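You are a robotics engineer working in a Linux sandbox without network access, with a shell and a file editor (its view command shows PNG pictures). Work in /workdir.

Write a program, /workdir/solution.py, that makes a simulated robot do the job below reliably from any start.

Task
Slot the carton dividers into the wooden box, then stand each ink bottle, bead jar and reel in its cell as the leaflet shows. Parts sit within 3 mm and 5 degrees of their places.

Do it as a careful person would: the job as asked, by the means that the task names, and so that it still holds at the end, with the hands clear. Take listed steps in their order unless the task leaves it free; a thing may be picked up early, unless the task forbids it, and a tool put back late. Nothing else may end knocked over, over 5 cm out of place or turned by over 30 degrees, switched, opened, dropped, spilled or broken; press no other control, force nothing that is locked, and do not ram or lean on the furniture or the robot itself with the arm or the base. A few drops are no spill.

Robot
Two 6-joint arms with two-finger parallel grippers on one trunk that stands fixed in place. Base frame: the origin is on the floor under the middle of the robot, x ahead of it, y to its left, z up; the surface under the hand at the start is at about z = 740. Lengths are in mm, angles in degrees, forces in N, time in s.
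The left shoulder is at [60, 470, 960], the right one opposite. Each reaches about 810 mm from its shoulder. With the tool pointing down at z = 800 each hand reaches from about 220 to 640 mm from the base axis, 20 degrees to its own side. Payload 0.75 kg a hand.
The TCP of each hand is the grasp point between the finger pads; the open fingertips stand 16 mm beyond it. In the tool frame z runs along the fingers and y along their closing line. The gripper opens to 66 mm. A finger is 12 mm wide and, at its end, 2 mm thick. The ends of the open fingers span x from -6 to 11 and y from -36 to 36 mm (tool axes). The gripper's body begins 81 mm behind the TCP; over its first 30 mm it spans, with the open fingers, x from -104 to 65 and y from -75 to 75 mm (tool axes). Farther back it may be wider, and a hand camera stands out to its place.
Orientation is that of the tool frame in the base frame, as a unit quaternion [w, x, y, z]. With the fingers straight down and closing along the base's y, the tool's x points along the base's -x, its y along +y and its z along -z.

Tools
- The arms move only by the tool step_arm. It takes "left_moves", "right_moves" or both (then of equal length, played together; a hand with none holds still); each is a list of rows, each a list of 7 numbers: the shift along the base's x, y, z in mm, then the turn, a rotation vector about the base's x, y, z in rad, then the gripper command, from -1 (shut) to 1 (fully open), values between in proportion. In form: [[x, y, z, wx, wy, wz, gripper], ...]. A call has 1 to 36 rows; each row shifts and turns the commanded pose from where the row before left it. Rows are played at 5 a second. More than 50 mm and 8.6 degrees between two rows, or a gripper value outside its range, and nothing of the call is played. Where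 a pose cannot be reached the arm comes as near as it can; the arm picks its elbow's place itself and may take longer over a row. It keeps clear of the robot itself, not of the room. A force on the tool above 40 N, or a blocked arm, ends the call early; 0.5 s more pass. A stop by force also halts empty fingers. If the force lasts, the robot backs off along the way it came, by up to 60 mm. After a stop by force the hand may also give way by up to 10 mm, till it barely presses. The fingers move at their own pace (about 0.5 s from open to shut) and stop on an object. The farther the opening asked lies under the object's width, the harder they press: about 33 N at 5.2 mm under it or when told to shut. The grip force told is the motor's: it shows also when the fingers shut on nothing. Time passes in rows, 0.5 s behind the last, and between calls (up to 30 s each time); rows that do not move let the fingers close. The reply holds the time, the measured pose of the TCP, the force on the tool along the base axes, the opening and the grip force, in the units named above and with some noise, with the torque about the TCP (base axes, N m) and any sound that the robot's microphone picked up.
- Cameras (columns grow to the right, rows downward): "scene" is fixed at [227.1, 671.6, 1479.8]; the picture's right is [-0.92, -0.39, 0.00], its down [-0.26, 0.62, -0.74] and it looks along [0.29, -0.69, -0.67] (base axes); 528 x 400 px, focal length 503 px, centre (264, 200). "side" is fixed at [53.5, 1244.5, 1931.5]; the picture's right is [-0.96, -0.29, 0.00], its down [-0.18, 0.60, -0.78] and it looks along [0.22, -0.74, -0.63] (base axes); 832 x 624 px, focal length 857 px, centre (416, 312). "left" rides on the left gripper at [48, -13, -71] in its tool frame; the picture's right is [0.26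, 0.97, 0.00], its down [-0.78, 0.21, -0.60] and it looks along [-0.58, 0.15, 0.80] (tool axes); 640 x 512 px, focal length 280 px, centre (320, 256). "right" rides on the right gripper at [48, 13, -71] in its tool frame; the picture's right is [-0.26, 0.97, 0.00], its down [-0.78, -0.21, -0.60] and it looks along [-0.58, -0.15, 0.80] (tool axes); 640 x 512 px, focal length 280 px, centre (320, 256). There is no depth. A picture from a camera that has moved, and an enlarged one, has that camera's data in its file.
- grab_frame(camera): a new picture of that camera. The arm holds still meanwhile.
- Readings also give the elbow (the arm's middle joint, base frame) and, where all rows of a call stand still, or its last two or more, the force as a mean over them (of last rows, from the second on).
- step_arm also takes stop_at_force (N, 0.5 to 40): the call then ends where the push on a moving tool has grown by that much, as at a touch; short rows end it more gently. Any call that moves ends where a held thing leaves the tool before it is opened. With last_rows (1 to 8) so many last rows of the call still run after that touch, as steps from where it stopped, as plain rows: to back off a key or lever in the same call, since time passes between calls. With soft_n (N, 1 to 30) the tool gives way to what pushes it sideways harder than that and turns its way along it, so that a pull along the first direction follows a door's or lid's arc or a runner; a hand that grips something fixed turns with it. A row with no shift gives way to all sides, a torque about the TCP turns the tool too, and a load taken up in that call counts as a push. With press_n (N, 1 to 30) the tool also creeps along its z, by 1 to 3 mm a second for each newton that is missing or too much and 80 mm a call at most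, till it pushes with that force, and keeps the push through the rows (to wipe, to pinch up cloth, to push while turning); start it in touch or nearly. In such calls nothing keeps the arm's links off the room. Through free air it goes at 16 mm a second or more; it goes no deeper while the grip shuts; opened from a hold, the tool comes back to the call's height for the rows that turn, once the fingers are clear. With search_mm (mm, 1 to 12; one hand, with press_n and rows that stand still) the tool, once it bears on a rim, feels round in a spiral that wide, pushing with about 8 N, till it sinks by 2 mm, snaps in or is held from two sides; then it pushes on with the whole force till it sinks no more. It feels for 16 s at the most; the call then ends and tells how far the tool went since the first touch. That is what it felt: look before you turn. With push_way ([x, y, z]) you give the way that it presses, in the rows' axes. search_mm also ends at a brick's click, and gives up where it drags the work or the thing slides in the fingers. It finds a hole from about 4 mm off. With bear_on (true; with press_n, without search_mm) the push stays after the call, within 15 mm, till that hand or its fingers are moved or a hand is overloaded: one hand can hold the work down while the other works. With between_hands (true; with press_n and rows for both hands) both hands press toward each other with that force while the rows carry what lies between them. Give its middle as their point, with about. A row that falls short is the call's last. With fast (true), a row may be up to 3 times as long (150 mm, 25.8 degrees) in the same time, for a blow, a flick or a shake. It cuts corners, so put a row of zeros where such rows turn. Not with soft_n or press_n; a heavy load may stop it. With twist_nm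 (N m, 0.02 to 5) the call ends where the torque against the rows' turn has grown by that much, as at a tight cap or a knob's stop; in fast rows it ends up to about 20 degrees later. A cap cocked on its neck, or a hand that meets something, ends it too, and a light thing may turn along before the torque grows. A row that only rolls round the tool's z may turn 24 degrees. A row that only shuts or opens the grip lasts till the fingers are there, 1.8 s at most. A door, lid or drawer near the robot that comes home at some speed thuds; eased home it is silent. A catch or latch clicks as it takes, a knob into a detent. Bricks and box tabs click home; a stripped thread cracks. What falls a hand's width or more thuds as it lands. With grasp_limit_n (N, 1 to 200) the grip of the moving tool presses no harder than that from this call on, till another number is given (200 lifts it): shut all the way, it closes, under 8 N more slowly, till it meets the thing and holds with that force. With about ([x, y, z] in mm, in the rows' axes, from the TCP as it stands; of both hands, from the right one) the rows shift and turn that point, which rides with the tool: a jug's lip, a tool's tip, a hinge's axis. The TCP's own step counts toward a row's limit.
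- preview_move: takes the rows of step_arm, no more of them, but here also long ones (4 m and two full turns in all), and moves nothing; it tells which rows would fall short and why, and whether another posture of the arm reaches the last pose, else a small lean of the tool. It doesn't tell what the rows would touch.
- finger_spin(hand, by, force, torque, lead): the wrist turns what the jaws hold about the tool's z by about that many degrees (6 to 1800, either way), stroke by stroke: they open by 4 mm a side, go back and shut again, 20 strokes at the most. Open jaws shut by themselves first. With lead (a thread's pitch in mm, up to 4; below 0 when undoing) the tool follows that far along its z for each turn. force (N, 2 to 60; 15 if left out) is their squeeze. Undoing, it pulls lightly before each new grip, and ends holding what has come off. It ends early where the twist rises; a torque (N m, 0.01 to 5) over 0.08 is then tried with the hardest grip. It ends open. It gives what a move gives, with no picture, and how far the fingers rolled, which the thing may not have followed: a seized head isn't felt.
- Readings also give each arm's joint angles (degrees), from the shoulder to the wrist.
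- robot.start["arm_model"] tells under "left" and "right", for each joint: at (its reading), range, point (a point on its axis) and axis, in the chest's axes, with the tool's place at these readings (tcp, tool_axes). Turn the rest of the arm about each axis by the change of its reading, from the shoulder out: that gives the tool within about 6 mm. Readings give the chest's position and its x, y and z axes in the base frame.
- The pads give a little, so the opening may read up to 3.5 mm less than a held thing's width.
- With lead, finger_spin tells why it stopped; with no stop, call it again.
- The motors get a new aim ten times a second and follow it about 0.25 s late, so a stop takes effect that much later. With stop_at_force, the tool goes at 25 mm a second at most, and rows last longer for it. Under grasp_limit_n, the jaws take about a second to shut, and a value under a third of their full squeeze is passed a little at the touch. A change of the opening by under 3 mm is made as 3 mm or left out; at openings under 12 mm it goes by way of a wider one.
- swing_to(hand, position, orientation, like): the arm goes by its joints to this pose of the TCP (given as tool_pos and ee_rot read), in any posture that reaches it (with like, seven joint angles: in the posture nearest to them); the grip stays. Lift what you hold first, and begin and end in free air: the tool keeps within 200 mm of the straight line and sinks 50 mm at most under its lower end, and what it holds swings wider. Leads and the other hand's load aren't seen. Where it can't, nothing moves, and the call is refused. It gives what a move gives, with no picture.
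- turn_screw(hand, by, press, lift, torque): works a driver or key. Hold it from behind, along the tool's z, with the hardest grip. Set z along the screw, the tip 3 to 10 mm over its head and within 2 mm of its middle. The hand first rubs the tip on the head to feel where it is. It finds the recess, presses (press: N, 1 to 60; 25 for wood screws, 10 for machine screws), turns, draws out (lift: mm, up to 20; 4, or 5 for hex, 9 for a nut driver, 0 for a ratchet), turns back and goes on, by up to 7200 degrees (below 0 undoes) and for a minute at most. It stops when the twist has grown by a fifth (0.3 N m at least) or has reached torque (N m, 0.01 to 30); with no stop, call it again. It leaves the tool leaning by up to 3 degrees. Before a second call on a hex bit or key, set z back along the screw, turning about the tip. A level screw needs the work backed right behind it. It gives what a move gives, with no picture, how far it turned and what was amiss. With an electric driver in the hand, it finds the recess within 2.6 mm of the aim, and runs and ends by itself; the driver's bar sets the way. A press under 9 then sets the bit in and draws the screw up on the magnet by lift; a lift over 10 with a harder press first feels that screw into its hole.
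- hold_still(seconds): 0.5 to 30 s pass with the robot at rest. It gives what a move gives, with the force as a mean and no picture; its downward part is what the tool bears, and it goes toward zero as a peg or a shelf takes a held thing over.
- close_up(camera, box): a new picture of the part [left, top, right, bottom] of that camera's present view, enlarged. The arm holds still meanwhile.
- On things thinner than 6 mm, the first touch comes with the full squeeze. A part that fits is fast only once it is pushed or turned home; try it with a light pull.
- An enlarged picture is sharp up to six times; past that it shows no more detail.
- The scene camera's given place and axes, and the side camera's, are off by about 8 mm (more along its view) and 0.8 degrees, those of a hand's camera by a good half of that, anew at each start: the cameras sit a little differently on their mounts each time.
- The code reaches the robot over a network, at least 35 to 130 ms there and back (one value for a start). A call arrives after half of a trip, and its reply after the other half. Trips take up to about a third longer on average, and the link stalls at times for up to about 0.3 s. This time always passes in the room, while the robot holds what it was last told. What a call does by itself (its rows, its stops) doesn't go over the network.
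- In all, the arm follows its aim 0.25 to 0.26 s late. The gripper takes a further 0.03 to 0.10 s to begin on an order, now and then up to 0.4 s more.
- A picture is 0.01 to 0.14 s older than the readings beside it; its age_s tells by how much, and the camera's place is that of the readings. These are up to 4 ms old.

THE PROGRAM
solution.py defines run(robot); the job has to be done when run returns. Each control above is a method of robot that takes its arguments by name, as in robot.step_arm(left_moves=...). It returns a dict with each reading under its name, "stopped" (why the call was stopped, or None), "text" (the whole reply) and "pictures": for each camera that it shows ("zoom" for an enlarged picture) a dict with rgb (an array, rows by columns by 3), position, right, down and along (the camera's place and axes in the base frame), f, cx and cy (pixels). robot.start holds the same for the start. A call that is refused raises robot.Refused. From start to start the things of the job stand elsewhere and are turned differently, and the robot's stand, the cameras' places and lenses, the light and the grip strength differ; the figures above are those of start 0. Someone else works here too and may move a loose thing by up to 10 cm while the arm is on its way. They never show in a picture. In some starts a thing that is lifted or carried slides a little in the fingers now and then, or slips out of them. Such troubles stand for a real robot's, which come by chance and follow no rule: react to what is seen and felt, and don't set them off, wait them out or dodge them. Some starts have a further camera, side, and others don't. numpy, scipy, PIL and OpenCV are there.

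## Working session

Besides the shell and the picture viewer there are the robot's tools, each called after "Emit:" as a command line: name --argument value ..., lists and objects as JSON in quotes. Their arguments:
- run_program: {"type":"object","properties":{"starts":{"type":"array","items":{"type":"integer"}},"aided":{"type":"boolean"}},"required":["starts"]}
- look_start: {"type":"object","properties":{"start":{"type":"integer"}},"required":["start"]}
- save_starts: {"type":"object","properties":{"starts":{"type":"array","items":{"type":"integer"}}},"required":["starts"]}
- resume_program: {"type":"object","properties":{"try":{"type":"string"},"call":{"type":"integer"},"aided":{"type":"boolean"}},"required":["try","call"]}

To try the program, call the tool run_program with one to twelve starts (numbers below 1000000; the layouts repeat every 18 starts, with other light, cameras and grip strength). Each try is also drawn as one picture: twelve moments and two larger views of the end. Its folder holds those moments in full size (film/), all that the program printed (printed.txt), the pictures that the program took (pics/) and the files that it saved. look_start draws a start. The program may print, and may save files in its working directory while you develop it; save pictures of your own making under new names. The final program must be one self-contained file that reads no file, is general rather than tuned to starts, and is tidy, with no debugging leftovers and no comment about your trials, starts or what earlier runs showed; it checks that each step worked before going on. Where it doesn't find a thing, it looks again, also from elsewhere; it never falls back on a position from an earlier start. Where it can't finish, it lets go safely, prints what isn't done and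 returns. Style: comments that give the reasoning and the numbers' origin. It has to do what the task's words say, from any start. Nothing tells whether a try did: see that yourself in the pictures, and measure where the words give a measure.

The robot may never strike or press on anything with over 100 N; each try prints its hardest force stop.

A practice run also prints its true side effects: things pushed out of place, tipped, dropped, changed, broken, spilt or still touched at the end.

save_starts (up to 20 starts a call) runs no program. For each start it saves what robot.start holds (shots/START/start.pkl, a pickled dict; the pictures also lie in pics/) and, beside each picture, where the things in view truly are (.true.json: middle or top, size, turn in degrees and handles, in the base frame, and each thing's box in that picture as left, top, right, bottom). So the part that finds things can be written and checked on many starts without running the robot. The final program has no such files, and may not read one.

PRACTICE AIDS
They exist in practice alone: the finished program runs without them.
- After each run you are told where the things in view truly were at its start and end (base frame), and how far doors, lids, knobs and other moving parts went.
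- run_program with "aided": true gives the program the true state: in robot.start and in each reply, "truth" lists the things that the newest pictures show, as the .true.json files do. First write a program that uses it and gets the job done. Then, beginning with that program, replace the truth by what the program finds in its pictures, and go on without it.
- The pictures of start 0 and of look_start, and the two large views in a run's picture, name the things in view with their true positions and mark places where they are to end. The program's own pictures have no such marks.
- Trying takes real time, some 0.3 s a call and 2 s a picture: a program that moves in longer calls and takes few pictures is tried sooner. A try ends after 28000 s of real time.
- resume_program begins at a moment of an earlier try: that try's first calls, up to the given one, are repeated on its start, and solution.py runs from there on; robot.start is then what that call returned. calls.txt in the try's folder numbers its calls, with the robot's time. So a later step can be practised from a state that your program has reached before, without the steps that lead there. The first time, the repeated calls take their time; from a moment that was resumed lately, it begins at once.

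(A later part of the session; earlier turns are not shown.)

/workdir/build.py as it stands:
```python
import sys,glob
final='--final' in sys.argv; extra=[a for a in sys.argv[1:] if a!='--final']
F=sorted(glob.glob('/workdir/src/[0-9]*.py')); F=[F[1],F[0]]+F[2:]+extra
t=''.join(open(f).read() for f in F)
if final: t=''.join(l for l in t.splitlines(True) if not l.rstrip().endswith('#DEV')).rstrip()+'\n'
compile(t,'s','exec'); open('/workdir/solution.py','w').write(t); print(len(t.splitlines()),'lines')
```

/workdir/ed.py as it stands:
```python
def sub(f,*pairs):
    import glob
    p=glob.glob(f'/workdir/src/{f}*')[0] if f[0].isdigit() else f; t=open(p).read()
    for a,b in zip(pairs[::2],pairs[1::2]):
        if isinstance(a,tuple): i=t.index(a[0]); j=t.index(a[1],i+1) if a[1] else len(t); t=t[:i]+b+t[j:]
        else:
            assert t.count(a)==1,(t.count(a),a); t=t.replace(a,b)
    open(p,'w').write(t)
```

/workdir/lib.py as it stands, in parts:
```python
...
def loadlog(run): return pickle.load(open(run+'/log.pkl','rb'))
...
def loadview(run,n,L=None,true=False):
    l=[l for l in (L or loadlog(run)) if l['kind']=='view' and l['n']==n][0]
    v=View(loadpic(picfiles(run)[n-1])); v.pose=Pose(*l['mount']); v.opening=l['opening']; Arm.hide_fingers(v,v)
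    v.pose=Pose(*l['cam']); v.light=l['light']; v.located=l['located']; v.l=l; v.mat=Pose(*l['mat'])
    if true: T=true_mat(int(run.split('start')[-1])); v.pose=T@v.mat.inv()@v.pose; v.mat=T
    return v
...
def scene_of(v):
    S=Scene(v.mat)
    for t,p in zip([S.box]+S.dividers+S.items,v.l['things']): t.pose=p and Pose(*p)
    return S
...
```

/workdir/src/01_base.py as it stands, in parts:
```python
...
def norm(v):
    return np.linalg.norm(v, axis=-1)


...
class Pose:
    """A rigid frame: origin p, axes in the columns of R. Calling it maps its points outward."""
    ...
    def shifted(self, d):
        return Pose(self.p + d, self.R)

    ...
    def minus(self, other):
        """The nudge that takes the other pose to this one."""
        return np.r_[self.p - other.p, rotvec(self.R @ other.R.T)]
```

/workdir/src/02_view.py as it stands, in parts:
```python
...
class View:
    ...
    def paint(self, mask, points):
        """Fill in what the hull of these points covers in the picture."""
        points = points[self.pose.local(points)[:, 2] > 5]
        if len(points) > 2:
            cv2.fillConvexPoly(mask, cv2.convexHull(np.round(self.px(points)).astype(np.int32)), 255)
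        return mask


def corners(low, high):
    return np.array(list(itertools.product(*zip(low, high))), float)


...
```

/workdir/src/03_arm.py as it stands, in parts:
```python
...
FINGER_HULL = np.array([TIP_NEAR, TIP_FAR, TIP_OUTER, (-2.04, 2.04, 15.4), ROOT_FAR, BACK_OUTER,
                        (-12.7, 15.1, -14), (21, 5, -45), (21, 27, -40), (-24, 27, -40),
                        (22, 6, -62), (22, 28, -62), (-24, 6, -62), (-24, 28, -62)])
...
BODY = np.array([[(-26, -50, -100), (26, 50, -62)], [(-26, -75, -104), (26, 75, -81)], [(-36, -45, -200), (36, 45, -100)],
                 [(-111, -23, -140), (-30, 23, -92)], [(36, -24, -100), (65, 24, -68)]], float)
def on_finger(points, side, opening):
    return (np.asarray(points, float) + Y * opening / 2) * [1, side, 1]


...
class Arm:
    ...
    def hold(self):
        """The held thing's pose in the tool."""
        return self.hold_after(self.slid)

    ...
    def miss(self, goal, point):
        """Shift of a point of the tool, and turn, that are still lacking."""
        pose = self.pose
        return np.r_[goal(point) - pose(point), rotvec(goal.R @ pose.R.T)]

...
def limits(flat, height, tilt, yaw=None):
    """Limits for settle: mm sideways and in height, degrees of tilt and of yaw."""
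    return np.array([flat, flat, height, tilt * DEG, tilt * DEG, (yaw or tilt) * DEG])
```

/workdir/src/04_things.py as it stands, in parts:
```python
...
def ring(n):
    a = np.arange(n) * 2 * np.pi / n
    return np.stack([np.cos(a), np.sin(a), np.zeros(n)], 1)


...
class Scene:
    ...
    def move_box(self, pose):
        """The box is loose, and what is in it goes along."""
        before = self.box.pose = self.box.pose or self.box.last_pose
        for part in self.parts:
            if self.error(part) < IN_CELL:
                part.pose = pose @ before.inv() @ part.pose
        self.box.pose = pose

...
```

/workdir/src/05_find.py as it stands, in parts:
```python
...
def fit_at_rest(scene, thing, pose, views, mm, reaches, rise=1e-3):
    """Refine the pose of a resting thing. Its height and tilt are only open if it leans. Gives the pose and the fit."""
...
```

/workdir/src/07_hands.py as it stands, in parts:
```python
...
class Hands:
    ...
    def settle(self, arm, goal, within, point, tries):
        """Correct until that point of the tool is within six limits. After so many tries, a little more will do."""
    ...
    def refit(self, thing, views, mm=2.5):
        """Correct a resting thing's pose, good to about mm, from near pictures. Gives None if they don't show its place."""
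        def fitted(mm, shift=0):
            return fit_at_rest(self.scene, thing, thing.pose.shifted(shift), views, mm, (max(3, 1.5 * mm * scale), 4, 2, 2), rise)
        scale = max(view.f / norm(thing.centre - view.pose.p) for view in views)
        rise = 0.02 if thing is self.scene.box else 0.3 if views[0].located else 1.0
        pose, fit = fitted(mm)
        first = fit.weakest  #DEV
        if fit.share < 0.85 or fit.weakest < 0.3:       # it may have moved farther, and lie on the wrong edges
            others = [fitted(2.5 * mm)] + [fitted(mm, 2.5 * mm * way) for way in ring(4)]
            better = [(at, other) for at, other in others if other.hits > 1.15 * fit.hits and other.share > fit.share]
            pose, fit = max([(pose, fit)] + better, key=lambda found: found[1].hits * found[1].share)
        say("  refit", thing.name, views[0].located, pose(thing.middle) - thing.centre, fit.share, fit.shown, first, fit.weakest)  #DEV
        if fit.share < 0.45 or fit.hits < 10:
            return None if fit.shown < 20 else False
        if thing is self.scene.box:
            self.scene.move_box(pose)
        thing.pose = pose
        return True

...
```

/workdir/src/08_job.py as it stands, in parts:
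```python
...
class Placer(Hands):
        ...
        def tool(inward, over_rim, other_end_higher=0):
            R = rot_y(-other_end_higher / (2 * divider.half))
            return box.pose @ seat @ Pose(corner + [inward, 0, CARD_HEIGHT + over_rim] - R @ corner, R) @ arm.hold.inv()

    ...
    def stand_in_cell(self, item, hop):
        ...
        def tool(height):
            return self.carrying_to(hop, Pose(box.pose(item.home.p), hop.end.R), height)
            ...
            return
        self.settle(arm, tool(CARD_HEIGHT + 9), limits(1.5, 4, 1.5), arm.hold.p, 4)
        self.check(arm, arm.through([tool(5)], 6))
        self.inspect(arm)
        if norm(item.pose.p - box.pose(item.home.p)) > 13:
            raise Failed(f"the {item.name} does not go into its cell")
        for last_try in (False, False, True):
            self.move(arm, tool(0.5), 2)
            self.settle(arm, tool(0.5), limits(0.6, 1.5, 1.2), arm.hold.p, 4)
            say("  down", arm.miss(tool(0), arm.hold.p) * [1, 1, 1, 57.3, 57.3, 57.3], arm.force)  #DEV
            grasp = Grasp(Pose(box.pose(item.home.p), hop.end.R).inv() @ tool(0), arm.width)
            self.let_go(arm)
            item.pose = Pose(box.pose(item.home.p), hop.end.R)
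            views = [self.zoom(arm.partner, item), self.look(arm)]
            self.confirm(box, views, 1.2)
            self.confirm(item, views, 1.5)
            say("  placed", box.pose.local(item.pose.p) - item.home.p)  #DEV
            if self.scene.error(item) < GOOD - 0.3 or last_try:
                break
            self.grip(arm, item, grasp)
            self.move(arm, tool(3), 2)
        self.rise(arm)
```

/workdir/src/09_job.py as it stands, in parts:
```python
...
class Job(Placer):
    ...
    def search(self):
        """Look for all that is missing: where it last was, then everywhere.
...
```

View /workdir/pics/m.png

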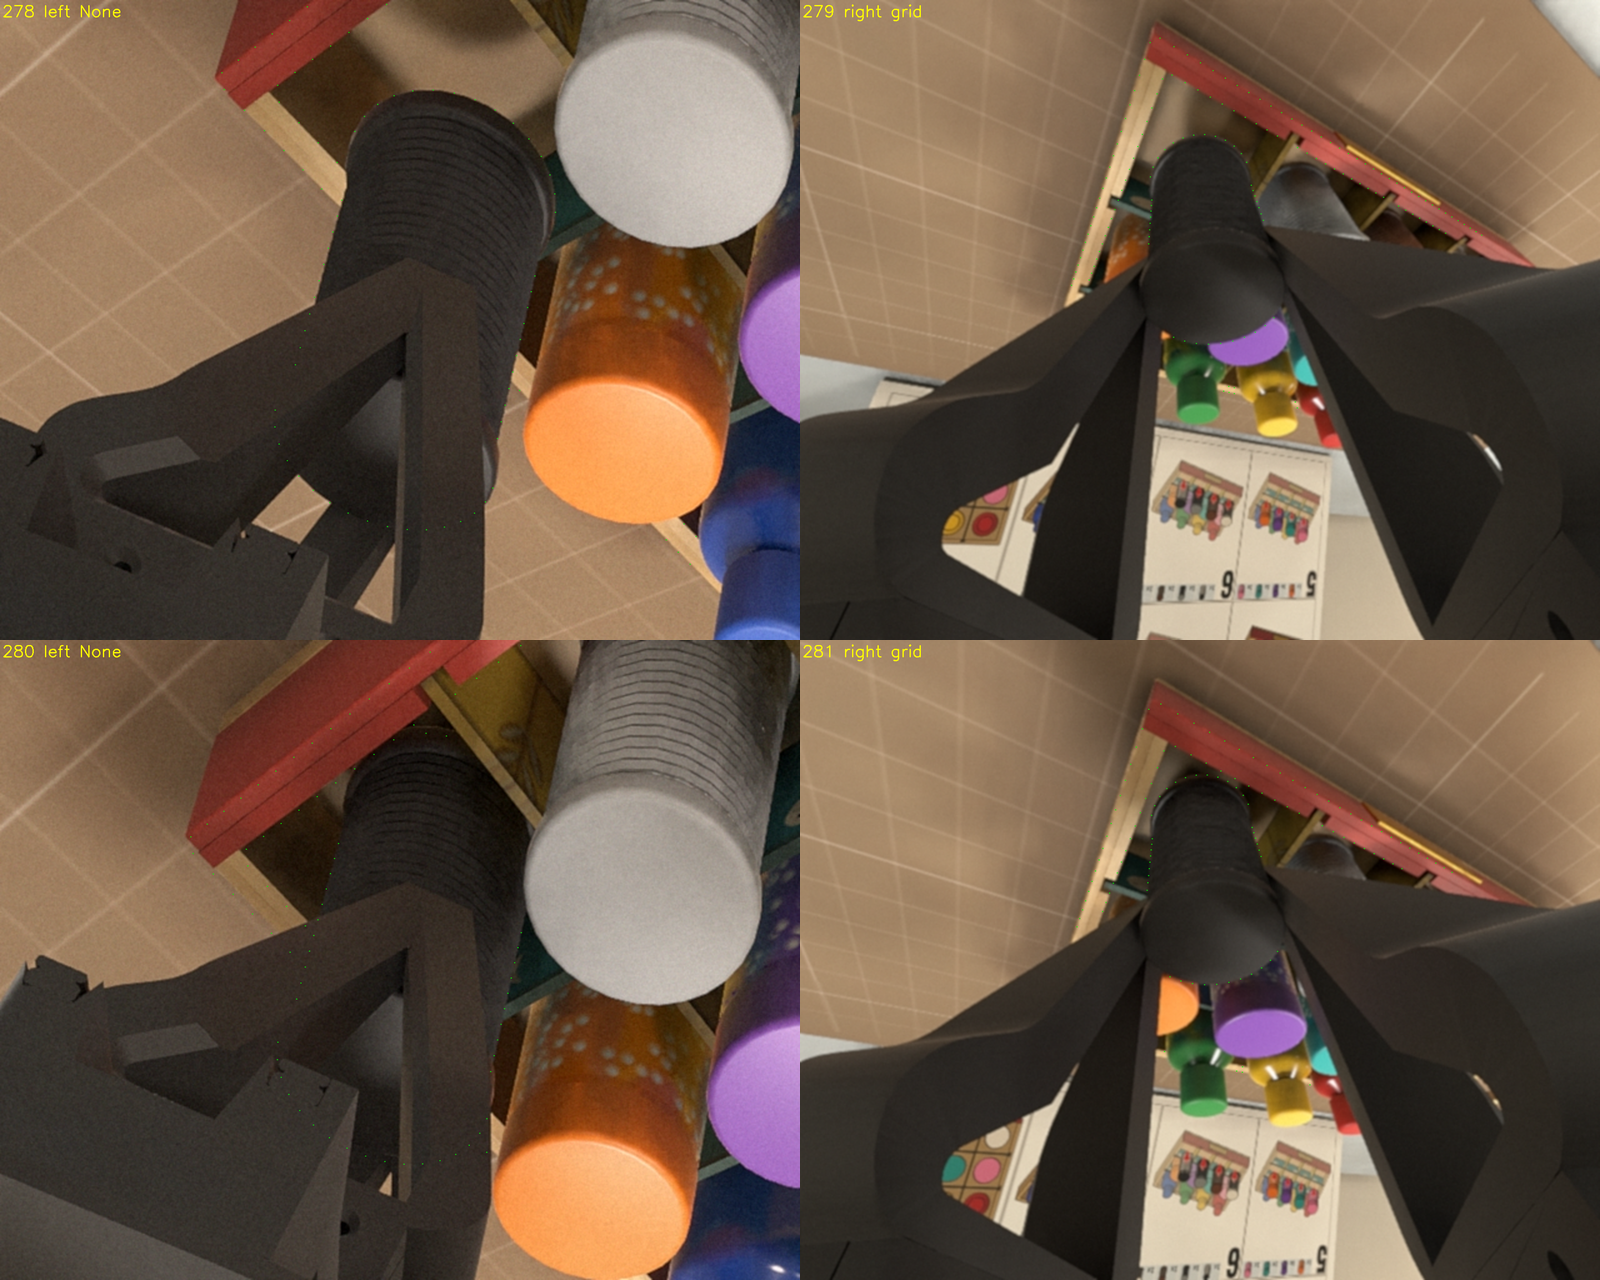

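```bash
cd /workdir && ./py - <<'E'
from lib import *
run='runs/022_start168'; L=loadlog(run)
for ns in ((280,281),(295,296),(282,283),(297,298)):
    V=[loadview(run,n,L) for n in ns]; S=scene_of(V[-1]); b=S.box
    l=V[1].l; P=Pose(l['p'],l['R'])
    for points in [corners(*block) for block in BODY] + [on_finger(FINGER_HULL, s, l['opening']) for s in (-1, 1)]: V[0].paint(V[0].hidden,P(points))
    scale=max(v.f/norm(b.centre-v.pose.p) for v in V); print(ns,scale)
    for mm,sh in [(1.2,0),(3,0),(.4,0)]+[(1.2,3*w) for w in ring(4)]:
        pose,f=fit_at_rest(S,b,b.pose.shifted(sh),V,mm,(max(3,1.5*mm*scale),4,2,2),.02)
        print(mm,pose.minus(b.pose)[[0,1,5]]*[1,1,57],round(f.hits),f.shown,round(float(f.share),2),round(f.weakest,2))
E
./py - <<'E'
import glob,re,numpy as np
R=[]
for f in sorted(glob.glob('runs/02[12]_*/printed.txt')+glob.glob('runs/019_*/printed.txt')):
    if '021_start141' in f: continue
    for l in open(f):
        m=re.search(r'refit (box|\w+ \w+) \w+ \[(.*?)\] (\S+) (\S+) (\S+) (\S+)',l)
        if m and m.group(5)!=m.group(6): print(f[5:17],re.sub(r'(\.\d\d)\d+',r'\1',l.strip()))
E
```

```text
(280, 281) 4.353799875047086
1.2 [-0.53  0.   -0.04] 61 119 0.52 0.41
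3 [-0.58  0.04  0.01] 61 119 0.52 0.35
0.4 [0.05 0.06 0.02] 78 116 0.67 0.4
1.2 [2.25 0.22 0.15] 72 114 0.63 0.49
1.2 [-0.62  3.   -0.07] 51 117 0.43 0.36
1.2 [-3.77  0.1   0.19] 76 123 0.61 0.43
1.2 [-0.68 -3.99  0.17] 54 125 0.44 0.39
(295, 296) 4.390545859145141
1.2 [-0.35  0.07  0.06] 61 101 0.6 0.58
3 [-0.36  0.08  0.07] 60 101 0.59 0.53
0.4 [-0.28  0.03  0.  ] 68 101 0.67 0.65
1.2 [2.5  0.21 0.13] 71 98 0.73 0.64
1.2 [-0.13  2.88 -0.18] 59 94 0.63 0.53
1.2 [-3.74  0.03  0.09] 67 106 0.63 0.53
1.2 [-0.17 -1.7  -0.06] 62 107 0.58 0.49
(282, 283) 4.41208806307541
1.2 [-0.27 -0.03 -0.09] 62 106 0.59 0.55
3 [ 0.1  -0.26 -0.38] 59 105 0.57 0.47
0.4 [-0.02  0.04 -0.01] 58 106 0.54 0.48
1.2 [ 3.16 -0.01 -0.14] 57 101 0.57 0.48
1.2 [-0.3   2.93 -0.13] 56 104 0.54 0.48
1.2 [-2.89 -0.29 -0.21] 44 109 0.41 0.34
1.2 [-0.2  -4.15 -0.06] 63 113 0.56 0.49
(297, 298) 4.376088269964179
1.2 [-0.25 -0.03 -0.02] 71 98 0.72 0.73
3 [-0.25 -0.03 -0.02] 71 98 0.72 0.71
0.4 [ 0.05 -0.03 -0.03] 67 97 0.69 0.73
1.2 [ 3.27 -0.01 -0.17] 60 91 0.66 0.7
1.2 [-0.28  2.91 -0.05] 56 95 0.59 0.57
1.2 [-2.81 -0.14 -0.1 ] 64 101 0.63 0.61
1.2 [-0.17 -1.36 -0.04] 56 102 0.55 0.55
019_start112 525/355 p147   refit green bottle True [-1.2 -0.36 0.14] 0.70 54 0.44 0.62
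019_start112 601/418 p169   refit blue bottle True [0.25 -0.98 0.08] 0.88 45 0.16 0.89
019_start112 941/691 p267   refit green bottle True [0.25 0.74 -0.07] 0.81 112 0.78 0.66
019_start113 1054/709 p286   refit red bottle True [0.19 -0.26 -0.26] 0.80 111 0.63 0.72
019_start113 1054/709 p286   refit green bottle True [0.11 -0.15 -0.18] 0.82 109 0.66 0.78
019_start114 386/279 p124   refit yellow bottle True [1.01 -1.33 0.14] 0.79 52 0.67 0.75
019_start114 592/389 p155   refit green bottle True [1.34 0.23 -0.01] 0.79 48 0.58 0.65
019_start114 990/712 p273   refit blue bottle True [0.23 -0.11 0.01] 0.87 106 0.61 0.81
019_start115 542/372 p158   refit yellow bottle True [-0.38 -0.27 0.14] 0.87 50 0.56 0.9
019_start115 616/430 p175   refit green bottle True [-1.14 7.42 0.0] 0.58 50 0.75 0.41
019_start115 655/458 p186   refit green bottle True [2.4 -1.95 0.09] 0.87 42 0.74 0.84
019_start115 666/469 p188   refit green bottle True [1.86 -0.7 0.09] 0.85 41 0.66 0.82
019_start115 672/476 p190   refit green bottle True [-0.82 -1.11 0.1] 0.80 44 0.7 0.79
019_start116 297/204 p87   refit box True [0.44 2.87 -0.0] 0.77 72 0.47 0.45
019_start116 504/349 p149   refit green bottle True [-0.7 -0.46 0.28] 0.89 59 0.66 0.9
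019_start116 591/405 p171   refit blue bottle True [1.13 0.46 0.14] 0.80 45 0.56 0.8
019_start117 533/347 p146   refit green bottle True [8.04 -1.93 0.02] 0.25 40 0.26 0.14
019_start119 265/186 p80   refit box True [2.28 1.8 -0.02] 0.94 268 0.39 0.88
019_start119 704/495 p206   refit green bottle True [0.07 0.79 0.24] 0.88 47 0.66 0.86
019_start119 783/548 p227   refit teal jar True [-4.03 1.97 0.02] 0.31 32 0.2 0.24
019_start121 455/330 p146   refit blue bottle True [-0.5 1.31 -0.02] 0.60 60 0.4 0.42
019_start121 505/364 p158   refit purple jar True [5.41 -0.34 -0.0] 0.37 60 0.53 0.2
019_start121 520/370 p161   refit purple jar True [-0.01 -0.23 -0.02] 0.77 32 0.48 0.76
019_start121 523/373 p162   refit purple jar True [3.2 0.79 -0.01] 0.37 56 0.53 0.1
019_start121 541/380 p165   refit purple jar True [-0.06 -0.12 -0.02] 0.75 32 0.5 0.64
019_start121 1077/717 p281   refit green bottle True [0.63 -0.63 -0.11] 0.81 111 0.68 0.78
019_start122 414/297 p127   refit green bottle True [1.24 -1.22 0.02] 0.75 54 0.47 0.78
019_start122 964/627 p255   refit black reel True [-0.15 -0.23 -0.18] 0.83 32 0.54 0.67
019_start122 1124/718 p292   refit green bottle True [0.25 -0.04 -0.16] 0.75 116 0.67 0.72
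019_start128 564/380 p152   refit green bottle True [-1.42 0.76 0.06] 0.69 44 0.44 0.64
019_start128 598/405 p157   refit red bottle True [4.95 1.1 0.03] 0.30 58 0.2 0.18
019_start129 540/382 p155   refit yellow bottle True [-2.45 -0.61 0.02] 0.63 61 0.56 0.58
019_start129 673/465 p179   refit red bottle True [0.91 5.98 -0.01] 0.25 44 0.07 0.19
019_start129 975/675 p256   refit orange jar True [0.95 1.17 0.03] 0.72 59 0.2 0.53
021_start140 1049/729 p279   refit yellow bottle True [0.24 0.3 0.07] 0.87 119 0.76 0.8
021_start142 320/239 p99   refit box True [-3.61 -0.86 -0.01] 0.95 173 0.27 0.93
021_start142 489/375 p157   refit box True [3.62 1.57 0.01] 0.87 256 0.33 0.61
021_start142 637/490 p201   refit red bottle True [1.64 1.44 0.39] 0.87 51 0.54 0.9
021_start142 894/694 p268   refit brown reel True [-0.17 0.42 -0.08] 0.93 32 0.72 0.87
021_start142 1067/825 p315   refit green bottle True [-0.44 1.14 0.1] 0.85 109 0.68 0.77
021_start143 700/498 p200   refit orange jar True [0.37 -0.92 0.22] 0.73 49 0.61 0.68
021_start143 714/502 p201   refit brown reel True [0.18 -0.14 0.0] 1.0 32 0.48 1.0
021_start144 271/177 p74   refit box True [-1.76 -0.56 -0.0] 0.91 161 0.11 0.74
021_start144 995/721 p280   refit red bottle True [-0.32 -0.6 0.24] 0.92 91 0.54 0.87
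021_start145 111/68 p29   refit box True [1.33 -0.98 -0.0] 0.68 189 0.5 0.28
021_start145 334/252 p112   refit pink jar True [1.76 5.6 0.07] 0.97 60 0.21 0.95
021_start145 814/590 p224   refit orange jar True [0.65 1.27 0.14] 0.69 59 0.52 0.27
021_start148 447/319 p143   refit yellow bottle True [-0.57 1.11 0.04] 0.81 58 0.52 0.76
021_start148 642/443 p188   refit blue bottle True [-0.93 -0.37 0.08] 0.89 40 0.65 0.88
021_start148 985/689 p280   refit yellow bottle True [0.11 -0.29 -0.13] 0.74 115 0.64 0.65
021_start148 985/689 p280   refit green bottle True [-0.05 -1.13 -0.11] 0.92 93 0.69 0.89
021_start148 985/689 p280   refit blue bottle True [0.47 -0.47 -0.01] 0.68 107 0.46 0.55
021_start155 439/320 p130   refit box True [2.58 1.15 -0.0] 0.93 226 0.54 0.85
021_start157 494/366 p152   refit blue bottle True [1.11 -1.6 0.13] 0.74 65 0.63 0.69
021_start157 514/389 p156   refit blue bottle True [-0.28 -0.49 0.08] 0.58 61 0.37 0.31
022_start142 917/692 p286   refit green bottle True [-0.73 1.0 0.23] 0.86 88 0.55 0.79
022_start160 391/274 p114   refit box True [-2.65 0.04 -0.01] 0.93 216 0.32 0.81
022_start160 614/474 p201   refit red bottle True [-1.03 -1.48 0.24] 0.81 66 0.66 0.72
022_start162 396/296 p126   refit box True [0.95 -0.34 -0.0] 0.82 137 0.28 0.35
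022_start162 398/302 p130   refit box True [0.52 -0.05 -0.0] 0.81 135 0.3 0.55
022_start162 479/358 p154   refit yellow bottle True [-1.48 -0.12 0.14] 0.56 58 0.5 0.46
022_start162 923/697 p281   refit red bottle True [-0.43 0.12 0.11] 0.92 76 0.64 0.88
022_start162 923/697 p281   refit yellow bottle True [0.59 0.09 -0.17] 0.80 110 0.7 0.78
022_start162 923/697 p281   refit green bottle True [0.71 -0.96 -0.18] 0.83 115 0.57 0.81
022_start163 200/142 p61   refit box True [-0.53 2.5 -0.0] 0.95 466 0.34 0.9
022_start164 930/633 p236   refit orange jar True [0.9 -0.23 0.43] 0.82 58 0.61 0.76
022_start164 1105/756 p285   refit blue bottle True [0.19 -0.15 -0.23] 0.81 113 0.67 0.79
022_start165 490/346 p143   refit yellow bottle True [0.58 0.02 0.0] 0.97 38 0.74 0.93
022_start165 704/493 p195   refit blue bottle True [-0.6 -0.03 0.03] 0.88 47 0.64 0.91
022_start166 576/442 p187   refit blue bottle True [-1.7 -1.45 -0.01] 0.91 46 0.52 0.9
022_start166 584/450 p189   refit blue bottle True [0.32 -0.38 0.1] 0.73 45 0.39 0.73
022_start167 573/408 p168   refit red bottle True [-0.53 -1.4 0.15] 0.79 71 0.6 0.62
022_start168 689/464 p184   refit blue bottle True [1.23 0.79 -0.05] 0.67 41 0.45 0.64
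022_start168 1013/709 p281   refit box True [-3.77 0.1 -0.0] 0.61 123 0.41 0.43
022_start168 1036/727 p287   refit box True [3.91 -0.05 -0.01] 0.93 332 0.45 0.89
022_start168 1036/727 p287   refit black reel True [-4.15 0.17 -0.03] 0.80 76 0.34 0.65
022_start168 1059/746 p296   refit box True [2.5 0.21 0.0] 0.73 98 0.58 0.64
022_start168 1081/761 p302   refit box True [-2.35 -0.36 -0.01] 0.93 320 0.48 0.83
022_start169 495/354 p144   refit yellow bottle True [-0.24 0.73 0.1] 0.86 51 0.4 0.92
022_start169 658/466 p188   refit teal jar True [0.71 0.73 0.27] 0.73 44 0.2 0.43
022_start169 777/569 p224   refit orange jar True [-0.3 -0.54 0.47] 0.88 55 0.62 0.84
022_start169 949/695 p274   refit green bottle True [0.3 -0.21 -0.23] 0.73 105 0.61 0.63
```

```bash
cd /workdir && ./py - <<'E'
from ed import sub
sub('07','''        rise = 0.02 if thing is self.scene.box else 0.3 if views[0].located else 1.0
''','''        is_box = thing is self.scene.box
        rise = 0.02 if is_box else 0.3 if views[0].located else 1.0
''','''            better = [(at, other) for at, other in others if other.hits > 1.15 * fit.hits and other.share > fit.share]
''','''            enough = max(fit.share, 0.8 * is_box)       # the box's walls have two plies, so it half fits 3 mm off too
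            better = [(at, other) for at, other in others if other.hits > 1.15 * fit.hits and other.share > enough]
''','''        if thing is self.scene.box:
            self.scene.move_box(pose)''','''        if is_box:
            self.scene.move_box(pose)''')
sub('08','''            self.settle(arm, tool(0.5), limits(0.6, 1.5, 1.2), arm.hold.p, 4)
''','''            self.settle(arm, tool(0.5), limits(1.2, 1.5, 1.2), arm.hold.p, 4)
            # The floor may come a little sooner than measured, and pressing on it would spoil the centring.
            height = max(0.5, -arm.miss(tool(0.5), arm.hold.p)[2])
            self.settle(arm, tool(height), limits(0.6, 1.5, 1.2), arm.hold.p, 8)
''','GOOD - 0.3 or','GOOD - 0.5 or')
E
python3 build.py
```

```text
2309 lines
```

Emit:
run_program --starts '[170,171,172,173,174,175,176,177,179,181,182,183]'

```text
start 170: the program ran to its end; ended at 2196 s after 1227 calls; force stops 0; side effects: none; picture: runs/023_start170/film.png
truly, at the start (base frame, mm): long divider middle [565.0, 245.0, 760.0], turned -90.0 degrees; long divider middle [605.0, 245.0, 760.0], turned -90.0 degrees; short divider middle [445.0, 245.0, 760.0], turned -90.0 degrees; short divider middle [485.0, 245.0, 760.0], turned -90.0 degrees; short divider middle [525.0, 245.0, 760.0], turned -90.0 degrees; red ink bottle middle [580.0, -237.0, 778.0], turned -90.0 degrees; yellow ink bottle middle [344.0, -31.0, 769.0], turned 152.0 degrees; green ink bottle middle [570.0, -347.0, 778.0], turned 11.0 degrees; blue ink bottle middle [643.0, -375.0, 778.0], turned -77.0 degrees; pink bead jar middle [412.0, -372.0, 772.0], turned -47.0 degrees; teal bead jar middle [631.0, -70.0, 772.0], turned 180.0 degrees; purple bead jar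 middle [510.0, -237.0, 772.0], turned -90.0 degrees; orange bead jar middle [543.0, -163.0, 772.0], turned 159.0 degrees; white thread reel middle [650.0, -237.0, 775.0], turned -90.0 degrees; brown thread reel middle [634.0, -10.0, 775.0], turned 14.0 degrees; grey thread reel middle [624.0, -309.0, 775.0], turned 2.0 degrees
truly, at the end (base frame, mm): long divider middle [547.0, -15.0, 765.0], turned -90.0 degrees; long divider middle [503.0, -15.0, 765.0], turned -90.0 degrees; short divider middle [525.0, 30.0, 765.0], turned 0.0 degrees; short divider middle [525.0, -15.0, 765.0], turned 0.0 degrees; short divider middle [525.0, -60.0, 765.0], turned 0.0 degrees; red ink bottle middle [570.0, 53.0, 783.0], turned -95.0 degrees; yellow ink bottle middle [570.0, 8.0, 783.0], turned -114.0 degrees; green ink bottle middle [570.0, -38.0, 783.0], turned 120.0 degrees; blue ink bottle middle [570.0, -82.0, 783.0], turned -82.0 degrees; pink bead jar middle [524.0, 53.0, 777.0], turned 140.0 degrees; teal bead jar middle [525.0, 6.0, 777.0], turned 111.0 degrees; purple bead jar middle [525.0, -38.0, 777.0], turned -130.0 degrees; orange bead jar middle [525.0, -82.0, 777.0], turned -157.0 degrees; white thread reel middle [479.0, 51.0, 780.0], turned -78.0 degrees; brown thread reel middle [480.0, 7.0, 780.0], turned 27.0 degrees; grey thread reel middle [480.0, -37.0, 780.0], turned 50.0 degrees
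                                                                                                                                                                                                                                                                                                                                                                                                                                                                                                                                                                                                                                                                                                                                                                                                                                                                                                                                                                                                                                                                                                                                                                                                                                                                                                                                                                                                                                                                                                                                                                                                                                                                                                                                                                                                                                                                                                                                                                                                                                                                                                                                                                                                                                                                                                                                                                                                                                                                                                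                                                                           
All parts are in place.

start 171: the program ran to its end; ended at 900 s after 699 calls; force stops 0; side effects: none; picture: runs/023_start171/film.png
truly, at the start (base frame, mm): long divider middle [565.0, 245.0, 760.0], turned -90.0 degrees; long divider middle [605.0, 245.0, 760.0], turned -90.0 degrees; short divider middle [445.0, 245.0, 760.0], turned -90.0 degrees; short divider middle [485.0, 245.0, 760.0], turned -90.0 degrees; short divider middle [525.0, 245.0, 760.0], turned -90.0 degrees; red ink bottle middle [580.0, -237.0, 778.0], turned -90.0 degrees; yellow ink bottle middle [398.0, -26.0, 778.0], turned 39.0 degrees; green ink bottle middle [583.0, -375.0, 778.0], turned -157.0 degrees; blue ink bottle middle [525.0, -365.0, 778.0], turned 105.0 degrees; pink bead jar middle [468.0, -275.0, 772.0], turned 178.0 degrees; teal bead jar middle [587.0, -162.0, 772.0], turned 53.0 degrees; purple bead jar middle [641.0, -41.0, 772.0], turned -159.0 degrees; orange bead jar middle [631.0, 107.0, 772.0], turned 10.0 degrees; white thread reel middle [684.0, -127.0, 775.0], turned -87.0 degrees; brown thread reel middle [510.0, -175.0, 775.0], turned -90.0 degrees; grey thread reel middle [522.0, -306.0, 775.0], turned -86.0 degrees
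truly, at the end (base frame, mm): long divider middle [503.0, -15.0, 765.0], turned -90.0 degrees; long divider middle [548.0, -15.0, 765.0], turned -90.0 degrees; short divider middle [526.0, 30.0, 765.0], turned 0.0 degrees; short divider middle [525.0, -15.0, 765.0], turned 180.0 degrees; short divider middle [525.0, -60.0, 765.0], turned -1.0 degrees; red ink bottle middle [571.0, 51.0, 783.0], turned -114.0 degrees; yellow ink bottle middle [570.0, 7.0, 783.0], turned 123.0 degrees; green ink bottle middle [570.0, -39.0, 783.0], turned -61.0 degrees; blue ink bottle middle [570.0, -84.0, 783.0], turned 63.0 degrees; pink bead jar middle [526.0, 53.0, 777.0], turned 172.0 degrees; teal bead jar middle [525.0, 7.0, 777.0], turned 89.0 degrees; purple bead jar middle [525.0, -37.0, 777.0], turned -147.0 degrees; orange bead jar middle [525.0, -83.0, 777.0], turned -32.0 degrees; white thread reel middle [479.0, 52.0, 780.0], turned -39.0 degrees; brown thread reel middle [481.0, 8.0, 780.0], turned -66.0 degrees; grey thread reel middle [480.0, -37.0, 780.0], turned -38.0 degrees
                                                                                                                                                                                                                                                                                                                                                                                                                                                                                                                                                                                                                                                                                                                                                                                                                                                                                                                                                                                                                                                                                                                                                                                                                                                                                                                                                   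                                                                                                                                                                                                                                                                                                                                                                                                                                                                                                                                                                                                                                                                                                                                                                                                                                                                                                                                                                                                                                                                                                                                                                                                                        
All parts are in place.

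start 172: the program ran to its end; ended at 1077 s after 758 calls; force stops 0; side effects: none; picture: runs/023_start172/film.png
truly, at the start (base frame, mm): long divider middle [565.0, 345.0, 760.0], turned -90.0 degrees; long divider middle [605.0, 345.0, 760.0], turned -90.0 degrees; short divider middle [445.0, 345.0, 760.0], turned -90.0 degrees; short divider middle [485.0, 345.0, 760.0], turned -90.0 degrees; short divider middle [525.0, 345.0, 760.0], turned -90.0 degrees; red ink bottle middle [672.0, -113.0, 778.0], turned -114.0 degrees; yellow ink bottle middle [291.0, -31.0, 769.0], turned -35.0 degrees; green ink bottle middle [574.0, -278.0, 778.0], turned -12.0 degrees; blue ink bottle middle [672.0, -293.0, 778.0], turned 18.0 degrees; pink bead jar middle [320.0, -186.0, 763.0], turned -171.0 degrees; teal bead jar middle [648.0, -51.0, 772.0], turned -6.0 degrees; purple bead jar middle [657.0, 27.0, 772.0], turned 109.0 degrees; orange bead jar middle [638.0, 182.0, 772.0], turned -51.0 degrees; white thread reel middle [667.0, 124.0, 775.0], turned -57.0 degrees; brown thread reel middle [591.0, -63.0, 775.0], turned 71.0 degrees; grey thread reel middle [553.0, -217.0, 775.0], turned -177.0 degrees
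truly, at the end (base frame, mm): long divider middle [547.0, 85.0, 765.0], turned 90.0 degrees; long divider middle [502.0, 85.0, 765.0], turned -90.0 degrees; short divider middle [525.0, 130.0, 765.0], turned 0.0 degrees; short divider middle [525.0, 84.0, 765.0], turned 0.0 degrees; short divider middle [525.0, 40.0, 765.0], turned 0.0 degrees; red ink bottle middle [570.0, 152.0, 783.0], turned -60.0 degrees; yellow ink bottle middle [571.0, 108.0, 783.0], turned 83.0 degrees; green ink bottle middle [570.0, 63.0, 783.0], turned 102.0 degrees; blue ink bottle middle [571.0, 16.0, 783.0], turned 84.0 degrees; pink bead jar middle [524.0, 153.0, 777.0], turned -165.0 degrees; teal bead jar middle [524.0, 107.0, 777.0], turned 74.0 degrees; purple bead jar middle [525.0, 62.0, 777.0], turned 93.0 degrees; orange bead jar middle [524.0, 17.0, 777.0], turned -87.0 degrees; white thread reel middle [480.0, 152.0, 780.0], turned 51.0 degrees; brown thread reel middle [480.0, 107.0, 780.0], turned 101.0 degrees; grey thread reel middle [479.0, 62.0, 780.0], turned -88.0 degrees
                                                                                                                                                                                                                                                                                                                                                                                                                                                                                                                                                                                                                                                                                                                                                                                                                                                                                                                                                                                                                                                                                                                                                                                                                                                                                                                                                          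                                                                                                                                                                                                                                                                                                                                                                                                                                                                                                                                                                                                                                                                                                                                                                                                                                                                                                                                                                                                                                                                                                                                                                                                                 
All parts are in place.

start 173: the program ran to its end; ended at 1143 s after 750 calls; force stops 0; side effects: none; picture: runs/023_start173/film.png
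truly, at the start (base frame, mm): long divider middle [565.0, 195.0, 760.0], turned -90.0 degrees; long divider middle [605.0, 195.0, 760.0], turned -90.0 degrees; short divider middle [445.0, 195.0, 760.0], turned -90.0 degrees; short divider middle [485.0, 195.0, 760.0], turned -90.0 degrees; short divider middle [525.0, 195.0, 760.0], turned -90.0 degrees; red ink bottle middle [630.0, -79.0, 778.0], turned 10.0 degrees; yellow ink bottle middle [400.0, -194.0, 778.0], turned -80.0 degrees; green ink bottle middle [740.0, -415.0, 756.0], turned -84.0 degrees; blue ink bottle middle [536.0, -395.0, 778.0], turned -26.0 degrees; pink bead jar middle [473.0, -334.0, 772.0], turned 106.0 degrees; teal bead jar middle [635.0, -235.0, 772.0], turned 167.0 degrees; purple bead jar middle [660.0, -157.0, 772.0], turned 139.0 degrees; orange bead jar middle [580.0, -225.0, 772.0], turned -90.0 degrees; white thread reel middle [650.0, -287.0, 775.0], turned -90.0 degrees; brown thread reel middle [510.0, -225.0, 775.0], turned -90.0 degrees; grey thread reel middle [640.0, -420.0, 775.0], turned -27.0 degrees
truly, at the end (base frame, mm): long divider middle [548.0, -64.0, 765.0], turned -91.0 degrees; long divider middle [503.0, -64.0, 765.0], turned -91.0 degrees; short divider middle [526.0, -19.0, 765.0], turned -1.0 degrees; short divider middle [525.0, -64.0, 765.0], turned -1.0 degrees; short divider middle [524.0, -109.0, 765.0], turned 180.0 degrees; red ink bottle middle [570.0, 3.0, 783.0], turned 21.0 degrees; yellow ink bottle middle [571.0, -43.0, 783.0], turned -116.0 degrees; green ink bottle middle [821.0, -411.0, 756.0], turned -84.0 degrees; blue ink bottle middle [568.0, -132.0, 783.0], turned -2.0 degrees; pink bead jar middle [526.0, 3.0, 777.0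], turned 99.0 degrees; teal bead jar middle [524.0, -42.0, 777.0], turned -128.0 degrees; purple bead jar middle [525.0, -88.0, 777.0], turned -155.0 degrees; orange bead jar middle [524.0, -132.0, 777.0], turned -43.0 degrees; white thread reel middle [480.0, 4.0, 780.0], turned -36.0 degrees; brown thread reel middle [480.0, -42.0, 780.0], turned -79.0 degrees; grey thread reel middle [480.0, -86.0, 780.0], turned 8.0 degrees
                                                                                                                                                                                                                                                                                                                                                                                                                                                                                                                                                                                                                                                                                                                                                                                                                                                                                                                                                                                                                                                                                                                                                                                                                                                                                                                                                                                                                                                                                                                                                                                                                                                                                                                                                                                                                                                                                                                                                                                                                                               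                                                                                                                                                                                                                                                                                                                                                                                                                                                                                                                        
Not in place: green bottle.

start 174: the program ran to its end; ended at 978 s after 746 calls; force stops 0; side effects: none; picture: runs/023_start174/film.png
truly, at the start (base frame, mm): long divider middle [565.0, 245.0, 760.0], turned -90.0 degrees; long divider middle [605.0, 245.0, 760.0], turned -90.0 degrees; short divider middle [445.0, 245.0, 760.0], turned -90.0 degrees; short divider middle [485.0, 245.0, 760.0], turned -90.0 degrees; short divider middle [525.0, 245.0, 760.0], turned -90.0 degrees; red ink bottle middle [643.0, -111.0, 778.0], turned 147.0 degrees; yellow ink bottle middle [398.0, -94.0, 778.0], turned -151.0 degrees; green ink bottle middle [582.0, -377.0, 778.0], turned -95.0 degrees; blue ink bottle middle [712.0, -319.0, 769.0], turned 71.0 degrees; pink bead jar middle [404.0, -348.0, 772.0], turned 102.0 degrees; teal bead jar middle [639.0, 39.0, 772.0], turned -149.0 degrees; purple bead jar middle [531.0, -227.0, 772.0], turned -65.0 degrees; orange bead jar middle [580.0, -175.0, 772.0], turned -90.0 degrees; white thread reel middle [650.0, -237.0, 775.0], turned -90.0 degrees; brown thread reel middle [510.0, -175.0, 775.0], turned -90.0 degrees; grey thread reel middle [595.0, -265.0, 775.0], turned -42.0 degrees
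truly, at the end (base frame, mm): long divider middle [503.0, -14.0, 765.0], turned -90.0 degrees; long divider middle [548.0, -14.0, 765.0], turned -90.0 degrees; short divider middle [526.0, 30.0, 765.0], turned 0.0 degrees; short divider middle [526.0, -15.0, 765.0], turned 0.0 degrees; short divider middle [526.0, -59.0, 765.0], turned 0.0 degrees; red ink bottle middle [571.0, 53.0, 783.0], turned -165.0 degrees; yellow ink bottle middle [570.0, 9.0, 783.0], turned -122.0 degrees; green ink bottle middle [571.0, -38.0, 783.0], turned 42.0 degrees; blue ink bottle middle [571.0, -83.0, 783.0], turned 71.0 degrees; pink bead jar middle [526.0, 54.0, 777.0], turned -66.0 degrees; teal bead jar middle [526.0, 8.0, 777.0], turned -120.0 degrees; purple bead jar middle [526.0, -36.0, 777.0], turned -82.0 degrees; orange bead jar middle [526.0, -82.0, 777.0], turned -30.0 degrees; white thread reel middle [481.0, 53.0, 780.0], turned -77.0 degrees; brown thread reel middle [480.0, 8.0, 780.0], turned -60.0 degrees; grey thread reel middle [481.0, -37.0, 780.0], turned 6.0 degrees
                                                                                                                                                                                                                                                                                                                                                                                                                                                                                                                                                                                                                                                                                                                                                                                                                                                                                                                                                                                                                                                                                                                                                                                                                                                                                                                                                       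                                                                                                                                                                                                                                                                                                                                                                                                                                                                                                                                                                                                                                                                                                                                                                                                                                                                                                                                                                                                                                                                                                                                                                                                                    
All parts are in place.

start 175: the program ran to its end; ended at 1098 s after 771 calls; force stops 0; side effects: none; picture: runs/023_start175/film.png
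truly, at the start (base frame, mm): long divider middle [565.0, 345.0, 760.0], turned -90.0 degrees; long divider middle [605.0, 345.0, 760.0], turned -90.0 degrees; short divider middle [445.0, 345.0, 760.0], turned -90.0 degrees; short divider middle [485.0, 345.0, 760.0], turned -90.0 degrees; short divider middle [525.0, 345.0, 760.0], turned -90.0 degrees; red ink bottle middle [653.0, 55.0, 778.0], turned -155.0 degrees; yellow ink bottle middle [282.0, 55.0, 769.0], turned -106.0 degrees; green ink bottle middle [634.0, -239.0, 778.0], turned -106.0 degrees; blue ink bottle middle [560.0, -152.0, 778.0], turned -165.0 degrees; pink bead jar middle [351.0, -282.0, 757.0], turned -90.0 degrees; teal bead jar middle [665.0, -38.0, 772.0], turned -40.0 degrees; purple bead jar middle [510.0, -137.0, 772.0], turned -90.0 degrees; orange bead jar middle [673.0, 200.0, 772.0], turned -32.0 degrees; white thread reel middle [650.0, -137.0, 775.0], turned -90.0 degrees; brown thread reel middle [510.0, -75.0, 775.0], turned -90.0 degrees; grey thread reel middle [593.0, -334.0, 756.0], turned -180.0 degrees
truly, at the end (base frame, mm): long divider middle [503.0, 85.0, 765.0], turned 90.0 degrees; long divider middle [548.0, 85.0, 765.0], turned -90.0 degrees; short divider middle [525.0, 130.0, 765.0], turned 0.0 degrees; short divider middle [525.0, 85.0, 765.0], turned -180.0 degrees; short divider middle [525.0, 40.0, 765.0], turned 0.0 degrees; red ink bottle middle [569.0, 153.0, 783.0], turned -106.0 degrees; yellow ink bottle middle [569.0, 107.0, 783.0], turned 54.0 degrees; green ink bottle middle [571.0, 62.0, 783.0], turned -39.0 degrees; blue ink bottle middle [571.0, 17.0, 783.0], turned -103.0 degrees; pink bead jar middle [526.0, 153.0, 777.0], turned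 58.0 degrees; teal bead jar middle [525.0, 107.0, 777.0], turned -20.0 degrees; purple bead jar middle [526.0, 62.0, 777.0], turned -46.0 degrees; orange bead jar middle [525.0, 18.0, 777.0], turned -72.0 degrees; white thread reel middle [481.0, 153.0, 780.0], turned 62.0 degrees; brown thread reel middle [481.0, 107.0, 780.0], turned -46.0 degrees; grey thread reel middle [481.0, 62.0, 780.0], turned -84.0 degrees
                                                                                                                                                                                                                                                                                                                                                                                                                                                                                                                                                                                                                                                                                                                                                                                                                                                                                                                                                                                                                                                                                                                                                                                                                                                                                                                                                                                                                                                                                                                                                                                                                                                                                                                                                                                                                                                                                                                                                                                                                                                           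                                                                                                                                                                                                                                                                                                                                                                                                                                                                                                                
All parts are in place.

start 176: the program ran to its end; ended at 1085 s after 750 calls; force stops 0; side effects: none; picture: runs/023_start176/film.png
truly, at the start (base frame, mm): long divider middle [565.0, 295.0, 760.0], turned -90.0 degrees; long divider middle [605.0, 295.0, 760.0], turned -90.0 degrees; short divider middle [445.0, 295.0, 760.0], turned -90.0 degrees; short divider middle [485.0, 295.0, 760.0], turned -90.0 degrees; short divider middle [525.0, 295.0, 760.0], turned -90.0 degrees; red ink bottle middle [605.0, -187.0, 778.0], turned -99.0 degrees; yellow ink bottle middle [376.0, -67.0, 769.0], turned -166.0 degrees; green ink bottle middle [527.0, -297.0, 778.0], turned 99.0 degrees; blue ink bottle middle [588.0, -271.0, 778.0], turned -158.0 degrees; pink bead jar middle [409.0, -156.0, 772.0], turned -90.0 degrees; teal bead jar middle [669.0, 30.0, 772.0], turned -124.0 degrees; purple bead jar middle [510.0, -187.0, 772.0], turned -90.0 degrees; orange bead jar middle [644.0, 91.0, 772.0], turned -112.0 degrees; white thread reel middle [566.0, -97.0, 775.0], turned 48.0 degrees; brown thread reel middle [639.0, -87.0, 775.0], turned 165.0 degrees; grey thread reel middle [734.0, -308.0, 756.0], turned 90.0 degrees
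truly, at the end (base frame, mm): long divider middle [547.0, 34.0, 765.0], turned -90.0 degrees; long divider middle [502.0, 34.0, 765.0], turned -90.0 degrees; short divider middle [525.0, 80.0, 765.0], turned 0.0 degrees; short divider middle [524.0, 35.0, 765.0], turned 0.0 degrees; short divider middle [524.0, -10.0, 765.0], turned 180.0 degrees; red ink bottle middle [569.0, 103.0, 783.0], turned 49.0 degrees; yellow ink bottle middle [569.0, 58.0, 783.0], turned -120.0 degrees; green ink bottle middle [570.0, 12.0, 783.0], turned -143.0 degrees; blue ink bottle middle [570.0, -34.0, 783.0], turned -69.0 degrees; pink bead jar middle [524.0, 102.0, 777.0], turned -115.0 degrees; teal bead jar middle [524.0, 57.0, 777.0], turned -115.0 degrees; purple bead jar middle [525.0, 12.0, 777.0], turned -173.0 degrees; orange bead jar middle [525.0, -33.0, 777.0], turned -132.0 degrees; white thread reel middle [480.0, 102.0, 780.0], turned 106.0 degrees; brown thread reel middle [480.0, 57.0, 780.0], turned 176.0 degrees; grey thread reel middle [479.0, 12.0, 780.0], turned -155.0 degrees
                                                                                                                                                                                                                                                                                                                                                                                                                                                                                                                                                                                                                                                                                                                                                                                                                                                                                                                                                                                                                                                                                                                                                                                                                                                                                                                                              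                                                                                                                                                                                                                                                                                                                                                                                                                                                                                                                                                                                                                                                                                                                                                                                                                                                                                                                                                                                                                                                                                                                                                                                                                             
All parts are in place.

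start 177: the program ran to its end; ended at 854 s after 648 calls; force stops 0; side effects: none; picture: runs/023_start177/film.png
truly, at the start (base frame, mm): long divider middle [565.0, 245.0, 760.0], turned -90.0 degrees; long divider middle [605.0, 245.0, 760.0], turned -90.0 degrees; short divider middle [445.0, 245.0, 760.0], turned -90.0 degrees; short divider middle [485.0, 245.0, 760.0], turned -90.0 degrees; short divider middle [525.0, 245.0, 760.0], turned -90.0 degrees; red ink bottle middle [580.0, -237.0, 778.0], turned -90.0 degrees; yellow ink bottle middle [340.0, -88.0, 769.0], turned -88.0 degrees; green ink bottle middle [625.0, -392.0, 778.0], turned -6.0 degrees; blue ink bottle middle [571.0, -354.0, 778.0], turned -153.0 degrees; pink bead jar middle [302.0, -227.0, 763.0], turned -18.0 degrees; teal bead jar middle [646.0, -129.0, 772.0], turned 1.0 degrees; purple bead jar middle [510.0, -237.0, 772.0], turned -90.0 degrees; orange bead jar middle [580.0, -175.0, 772.0], turned -90.0 degrees; white thread reel middle [650.0, -237.0, 775.0], turned -90.0 degrees; brown thread reel middle [631.0, -61.0, 775.0], turned 26.0 degrees; grey thread reel middle [663.0, -312.0, 775.0], turned -7.0 degrees
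truly, at the end (base frame, mm): long divider middle [503.0, -14.0, 765.0], turned -90.0 degrees; long divider middle [548.0, -14.0, 765.0], turned -90.0 degrees; short divider middle [526.0, 30.0, 765.0], turned 0.0 degrees; short divider middle [526.0, -15.0, 765.0], turned 180.0 degrees; short divider middle [525.0, -60.0, 765.0], turned 0.0 degrees; red ink bottle middle [570.0, 52.0, 783.0], turned 12.0 degrees; yellow ink bottle middle [570.0, 10.0, 783.0], turned -10.0 degrees; green ink bottle middle [571.0, -37.0, 783.0], turned 102.0 degrees; blue ink bottle middle [571.0, -83.0, 783.0], turned -147.0 degrees; pink bead jar middle [526.0, 53.0, 777.0], turned -54.0 degrees; teal bead jar middle [525.0, 8.0, 777.0], turned 25.0 degrees; purple bead jar middle [527.0, -36.0, 777.0], turned -90.0 degrees; orange bead jar middle [525.0, -81.0, 777.0], turned -48.0 degrees; white thread reel middle [481.0, 53.0, 780.0], turned -30.0 degrees; brown thread reel middle [480.0, 8.0, 780.0], turned -15.0 degrees; grey thread reel middle [481.0, -37.0, 780.0], turned 36.0 degrees
                                                                                                                                                                                                                                                                                                                                                                                                                                                                                                                                                                                                                                                                                                                                                                                                                                                                                                                                                                                                                                                                                                                                                                                                                                                                                                                                                     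                                                                                                                                                                                                                                                                                                                                                                                                                                                                                                                                                                                                                                                                                                                                                                                                                                                                                                                                                                                                                                                                                                                                                                                                                      
All parts are in place.

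start 179: the program ran to its end; ended at 950 s after 678 calls; force stops 0; side effects: none; picture: runs/023_start179/film.png
truly, at the start (base frame, mm): long divider middle [565.0, 245.0, 760.0], turned -90.0 degrees; long divider middle [605.0, 245.0, 760.0], turned -90.0 degrees; short divider middle [445.0, 245.0, 760.0], turned -90.0 degrees; short divider middle [485.0, 245.0, 760.0], turned -90.0 degrees; short divider middle [525.0, 245.0, 760.0], turned -90.0 degrees; red ink bottle middle [682.0, -151.0, 778.0], turned -147.0 degrees; yellow ink bottle middle [305.0, -112.0, 769.0], turned -47.0 degrees; green ink bottle middle [632.0, -331.0, 778.0], turned 107.0 degrees; blue ink bottle middle [528.0, -329.0, 778.0], turned -54.0 degrees; pink bead jar middle [315.0, -307.0, 763.0], turned 0.0 degrees; teal bead jar middle [666.0, -60.0, 772.0], turned 39.0 degrees; purple bead jar middle [510.0, -237.0, 772.0], turned -90.0 degrees; orange bead jar middle [614.0, -157.0, 772.0], turned 143.0 degrees; white thread reel middle [650.0, -237.0, 775.0], turned -90.0 degrees; brown thread reel middle [510.0, -175.0, 775.0], turned -90.0 degrees; grey thread reel middle [734.0, -359.0, 756.0], turned -91.0 degrees
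truly, at the end (base frame, mm): long divider middle [502.0, -14.0, 765.0], turned -91.0 degrees; long divider middle [547.0, -14.0, 765.0], turned -91.0 degrees; short divider middle [525.0, 31.0, 765.0], turned -1.0 degrees; short divider middle [524.0, -59.0, 765.0], turned -1.0 degrees; short divider middle [524.0, -14.0, 765.0], turned -1.0 degrees; red ink bottle middle [571.0, 52.0, 783.0], turned -101.0 degrees; yellow ink bottle middle [570.0, 7.0, 783.0], turned 5.0 degrees; green ink bottle middle [569.0, -38.0, 783.0], turned -153.0 degrees; blue ink bottle middle [568.0, -83.0, 783.0], turned -98.0 degrees; pink bead jar middle [526.0, 53.0, 777.0], turned -81.0 degrees; teal bead jar middle [524.0, 9.0, 777.0], turned 18.0 degrees; purple bead jar middle [525.0, -36.0, 777.0], turned -94.0 degrees; orange bead jar middle [523.0, -81.0, 777.0], turned -177.0 degrees; white thread reel middle [481.0, 55.0, 780.0], turned -74.0 degrees; brown thread reel middle [479.0, 9.0, 780.0], turned -62.0 degrees; grey thread reel middle [479.0, -36.0, 780.0], turned -130.0 degrees
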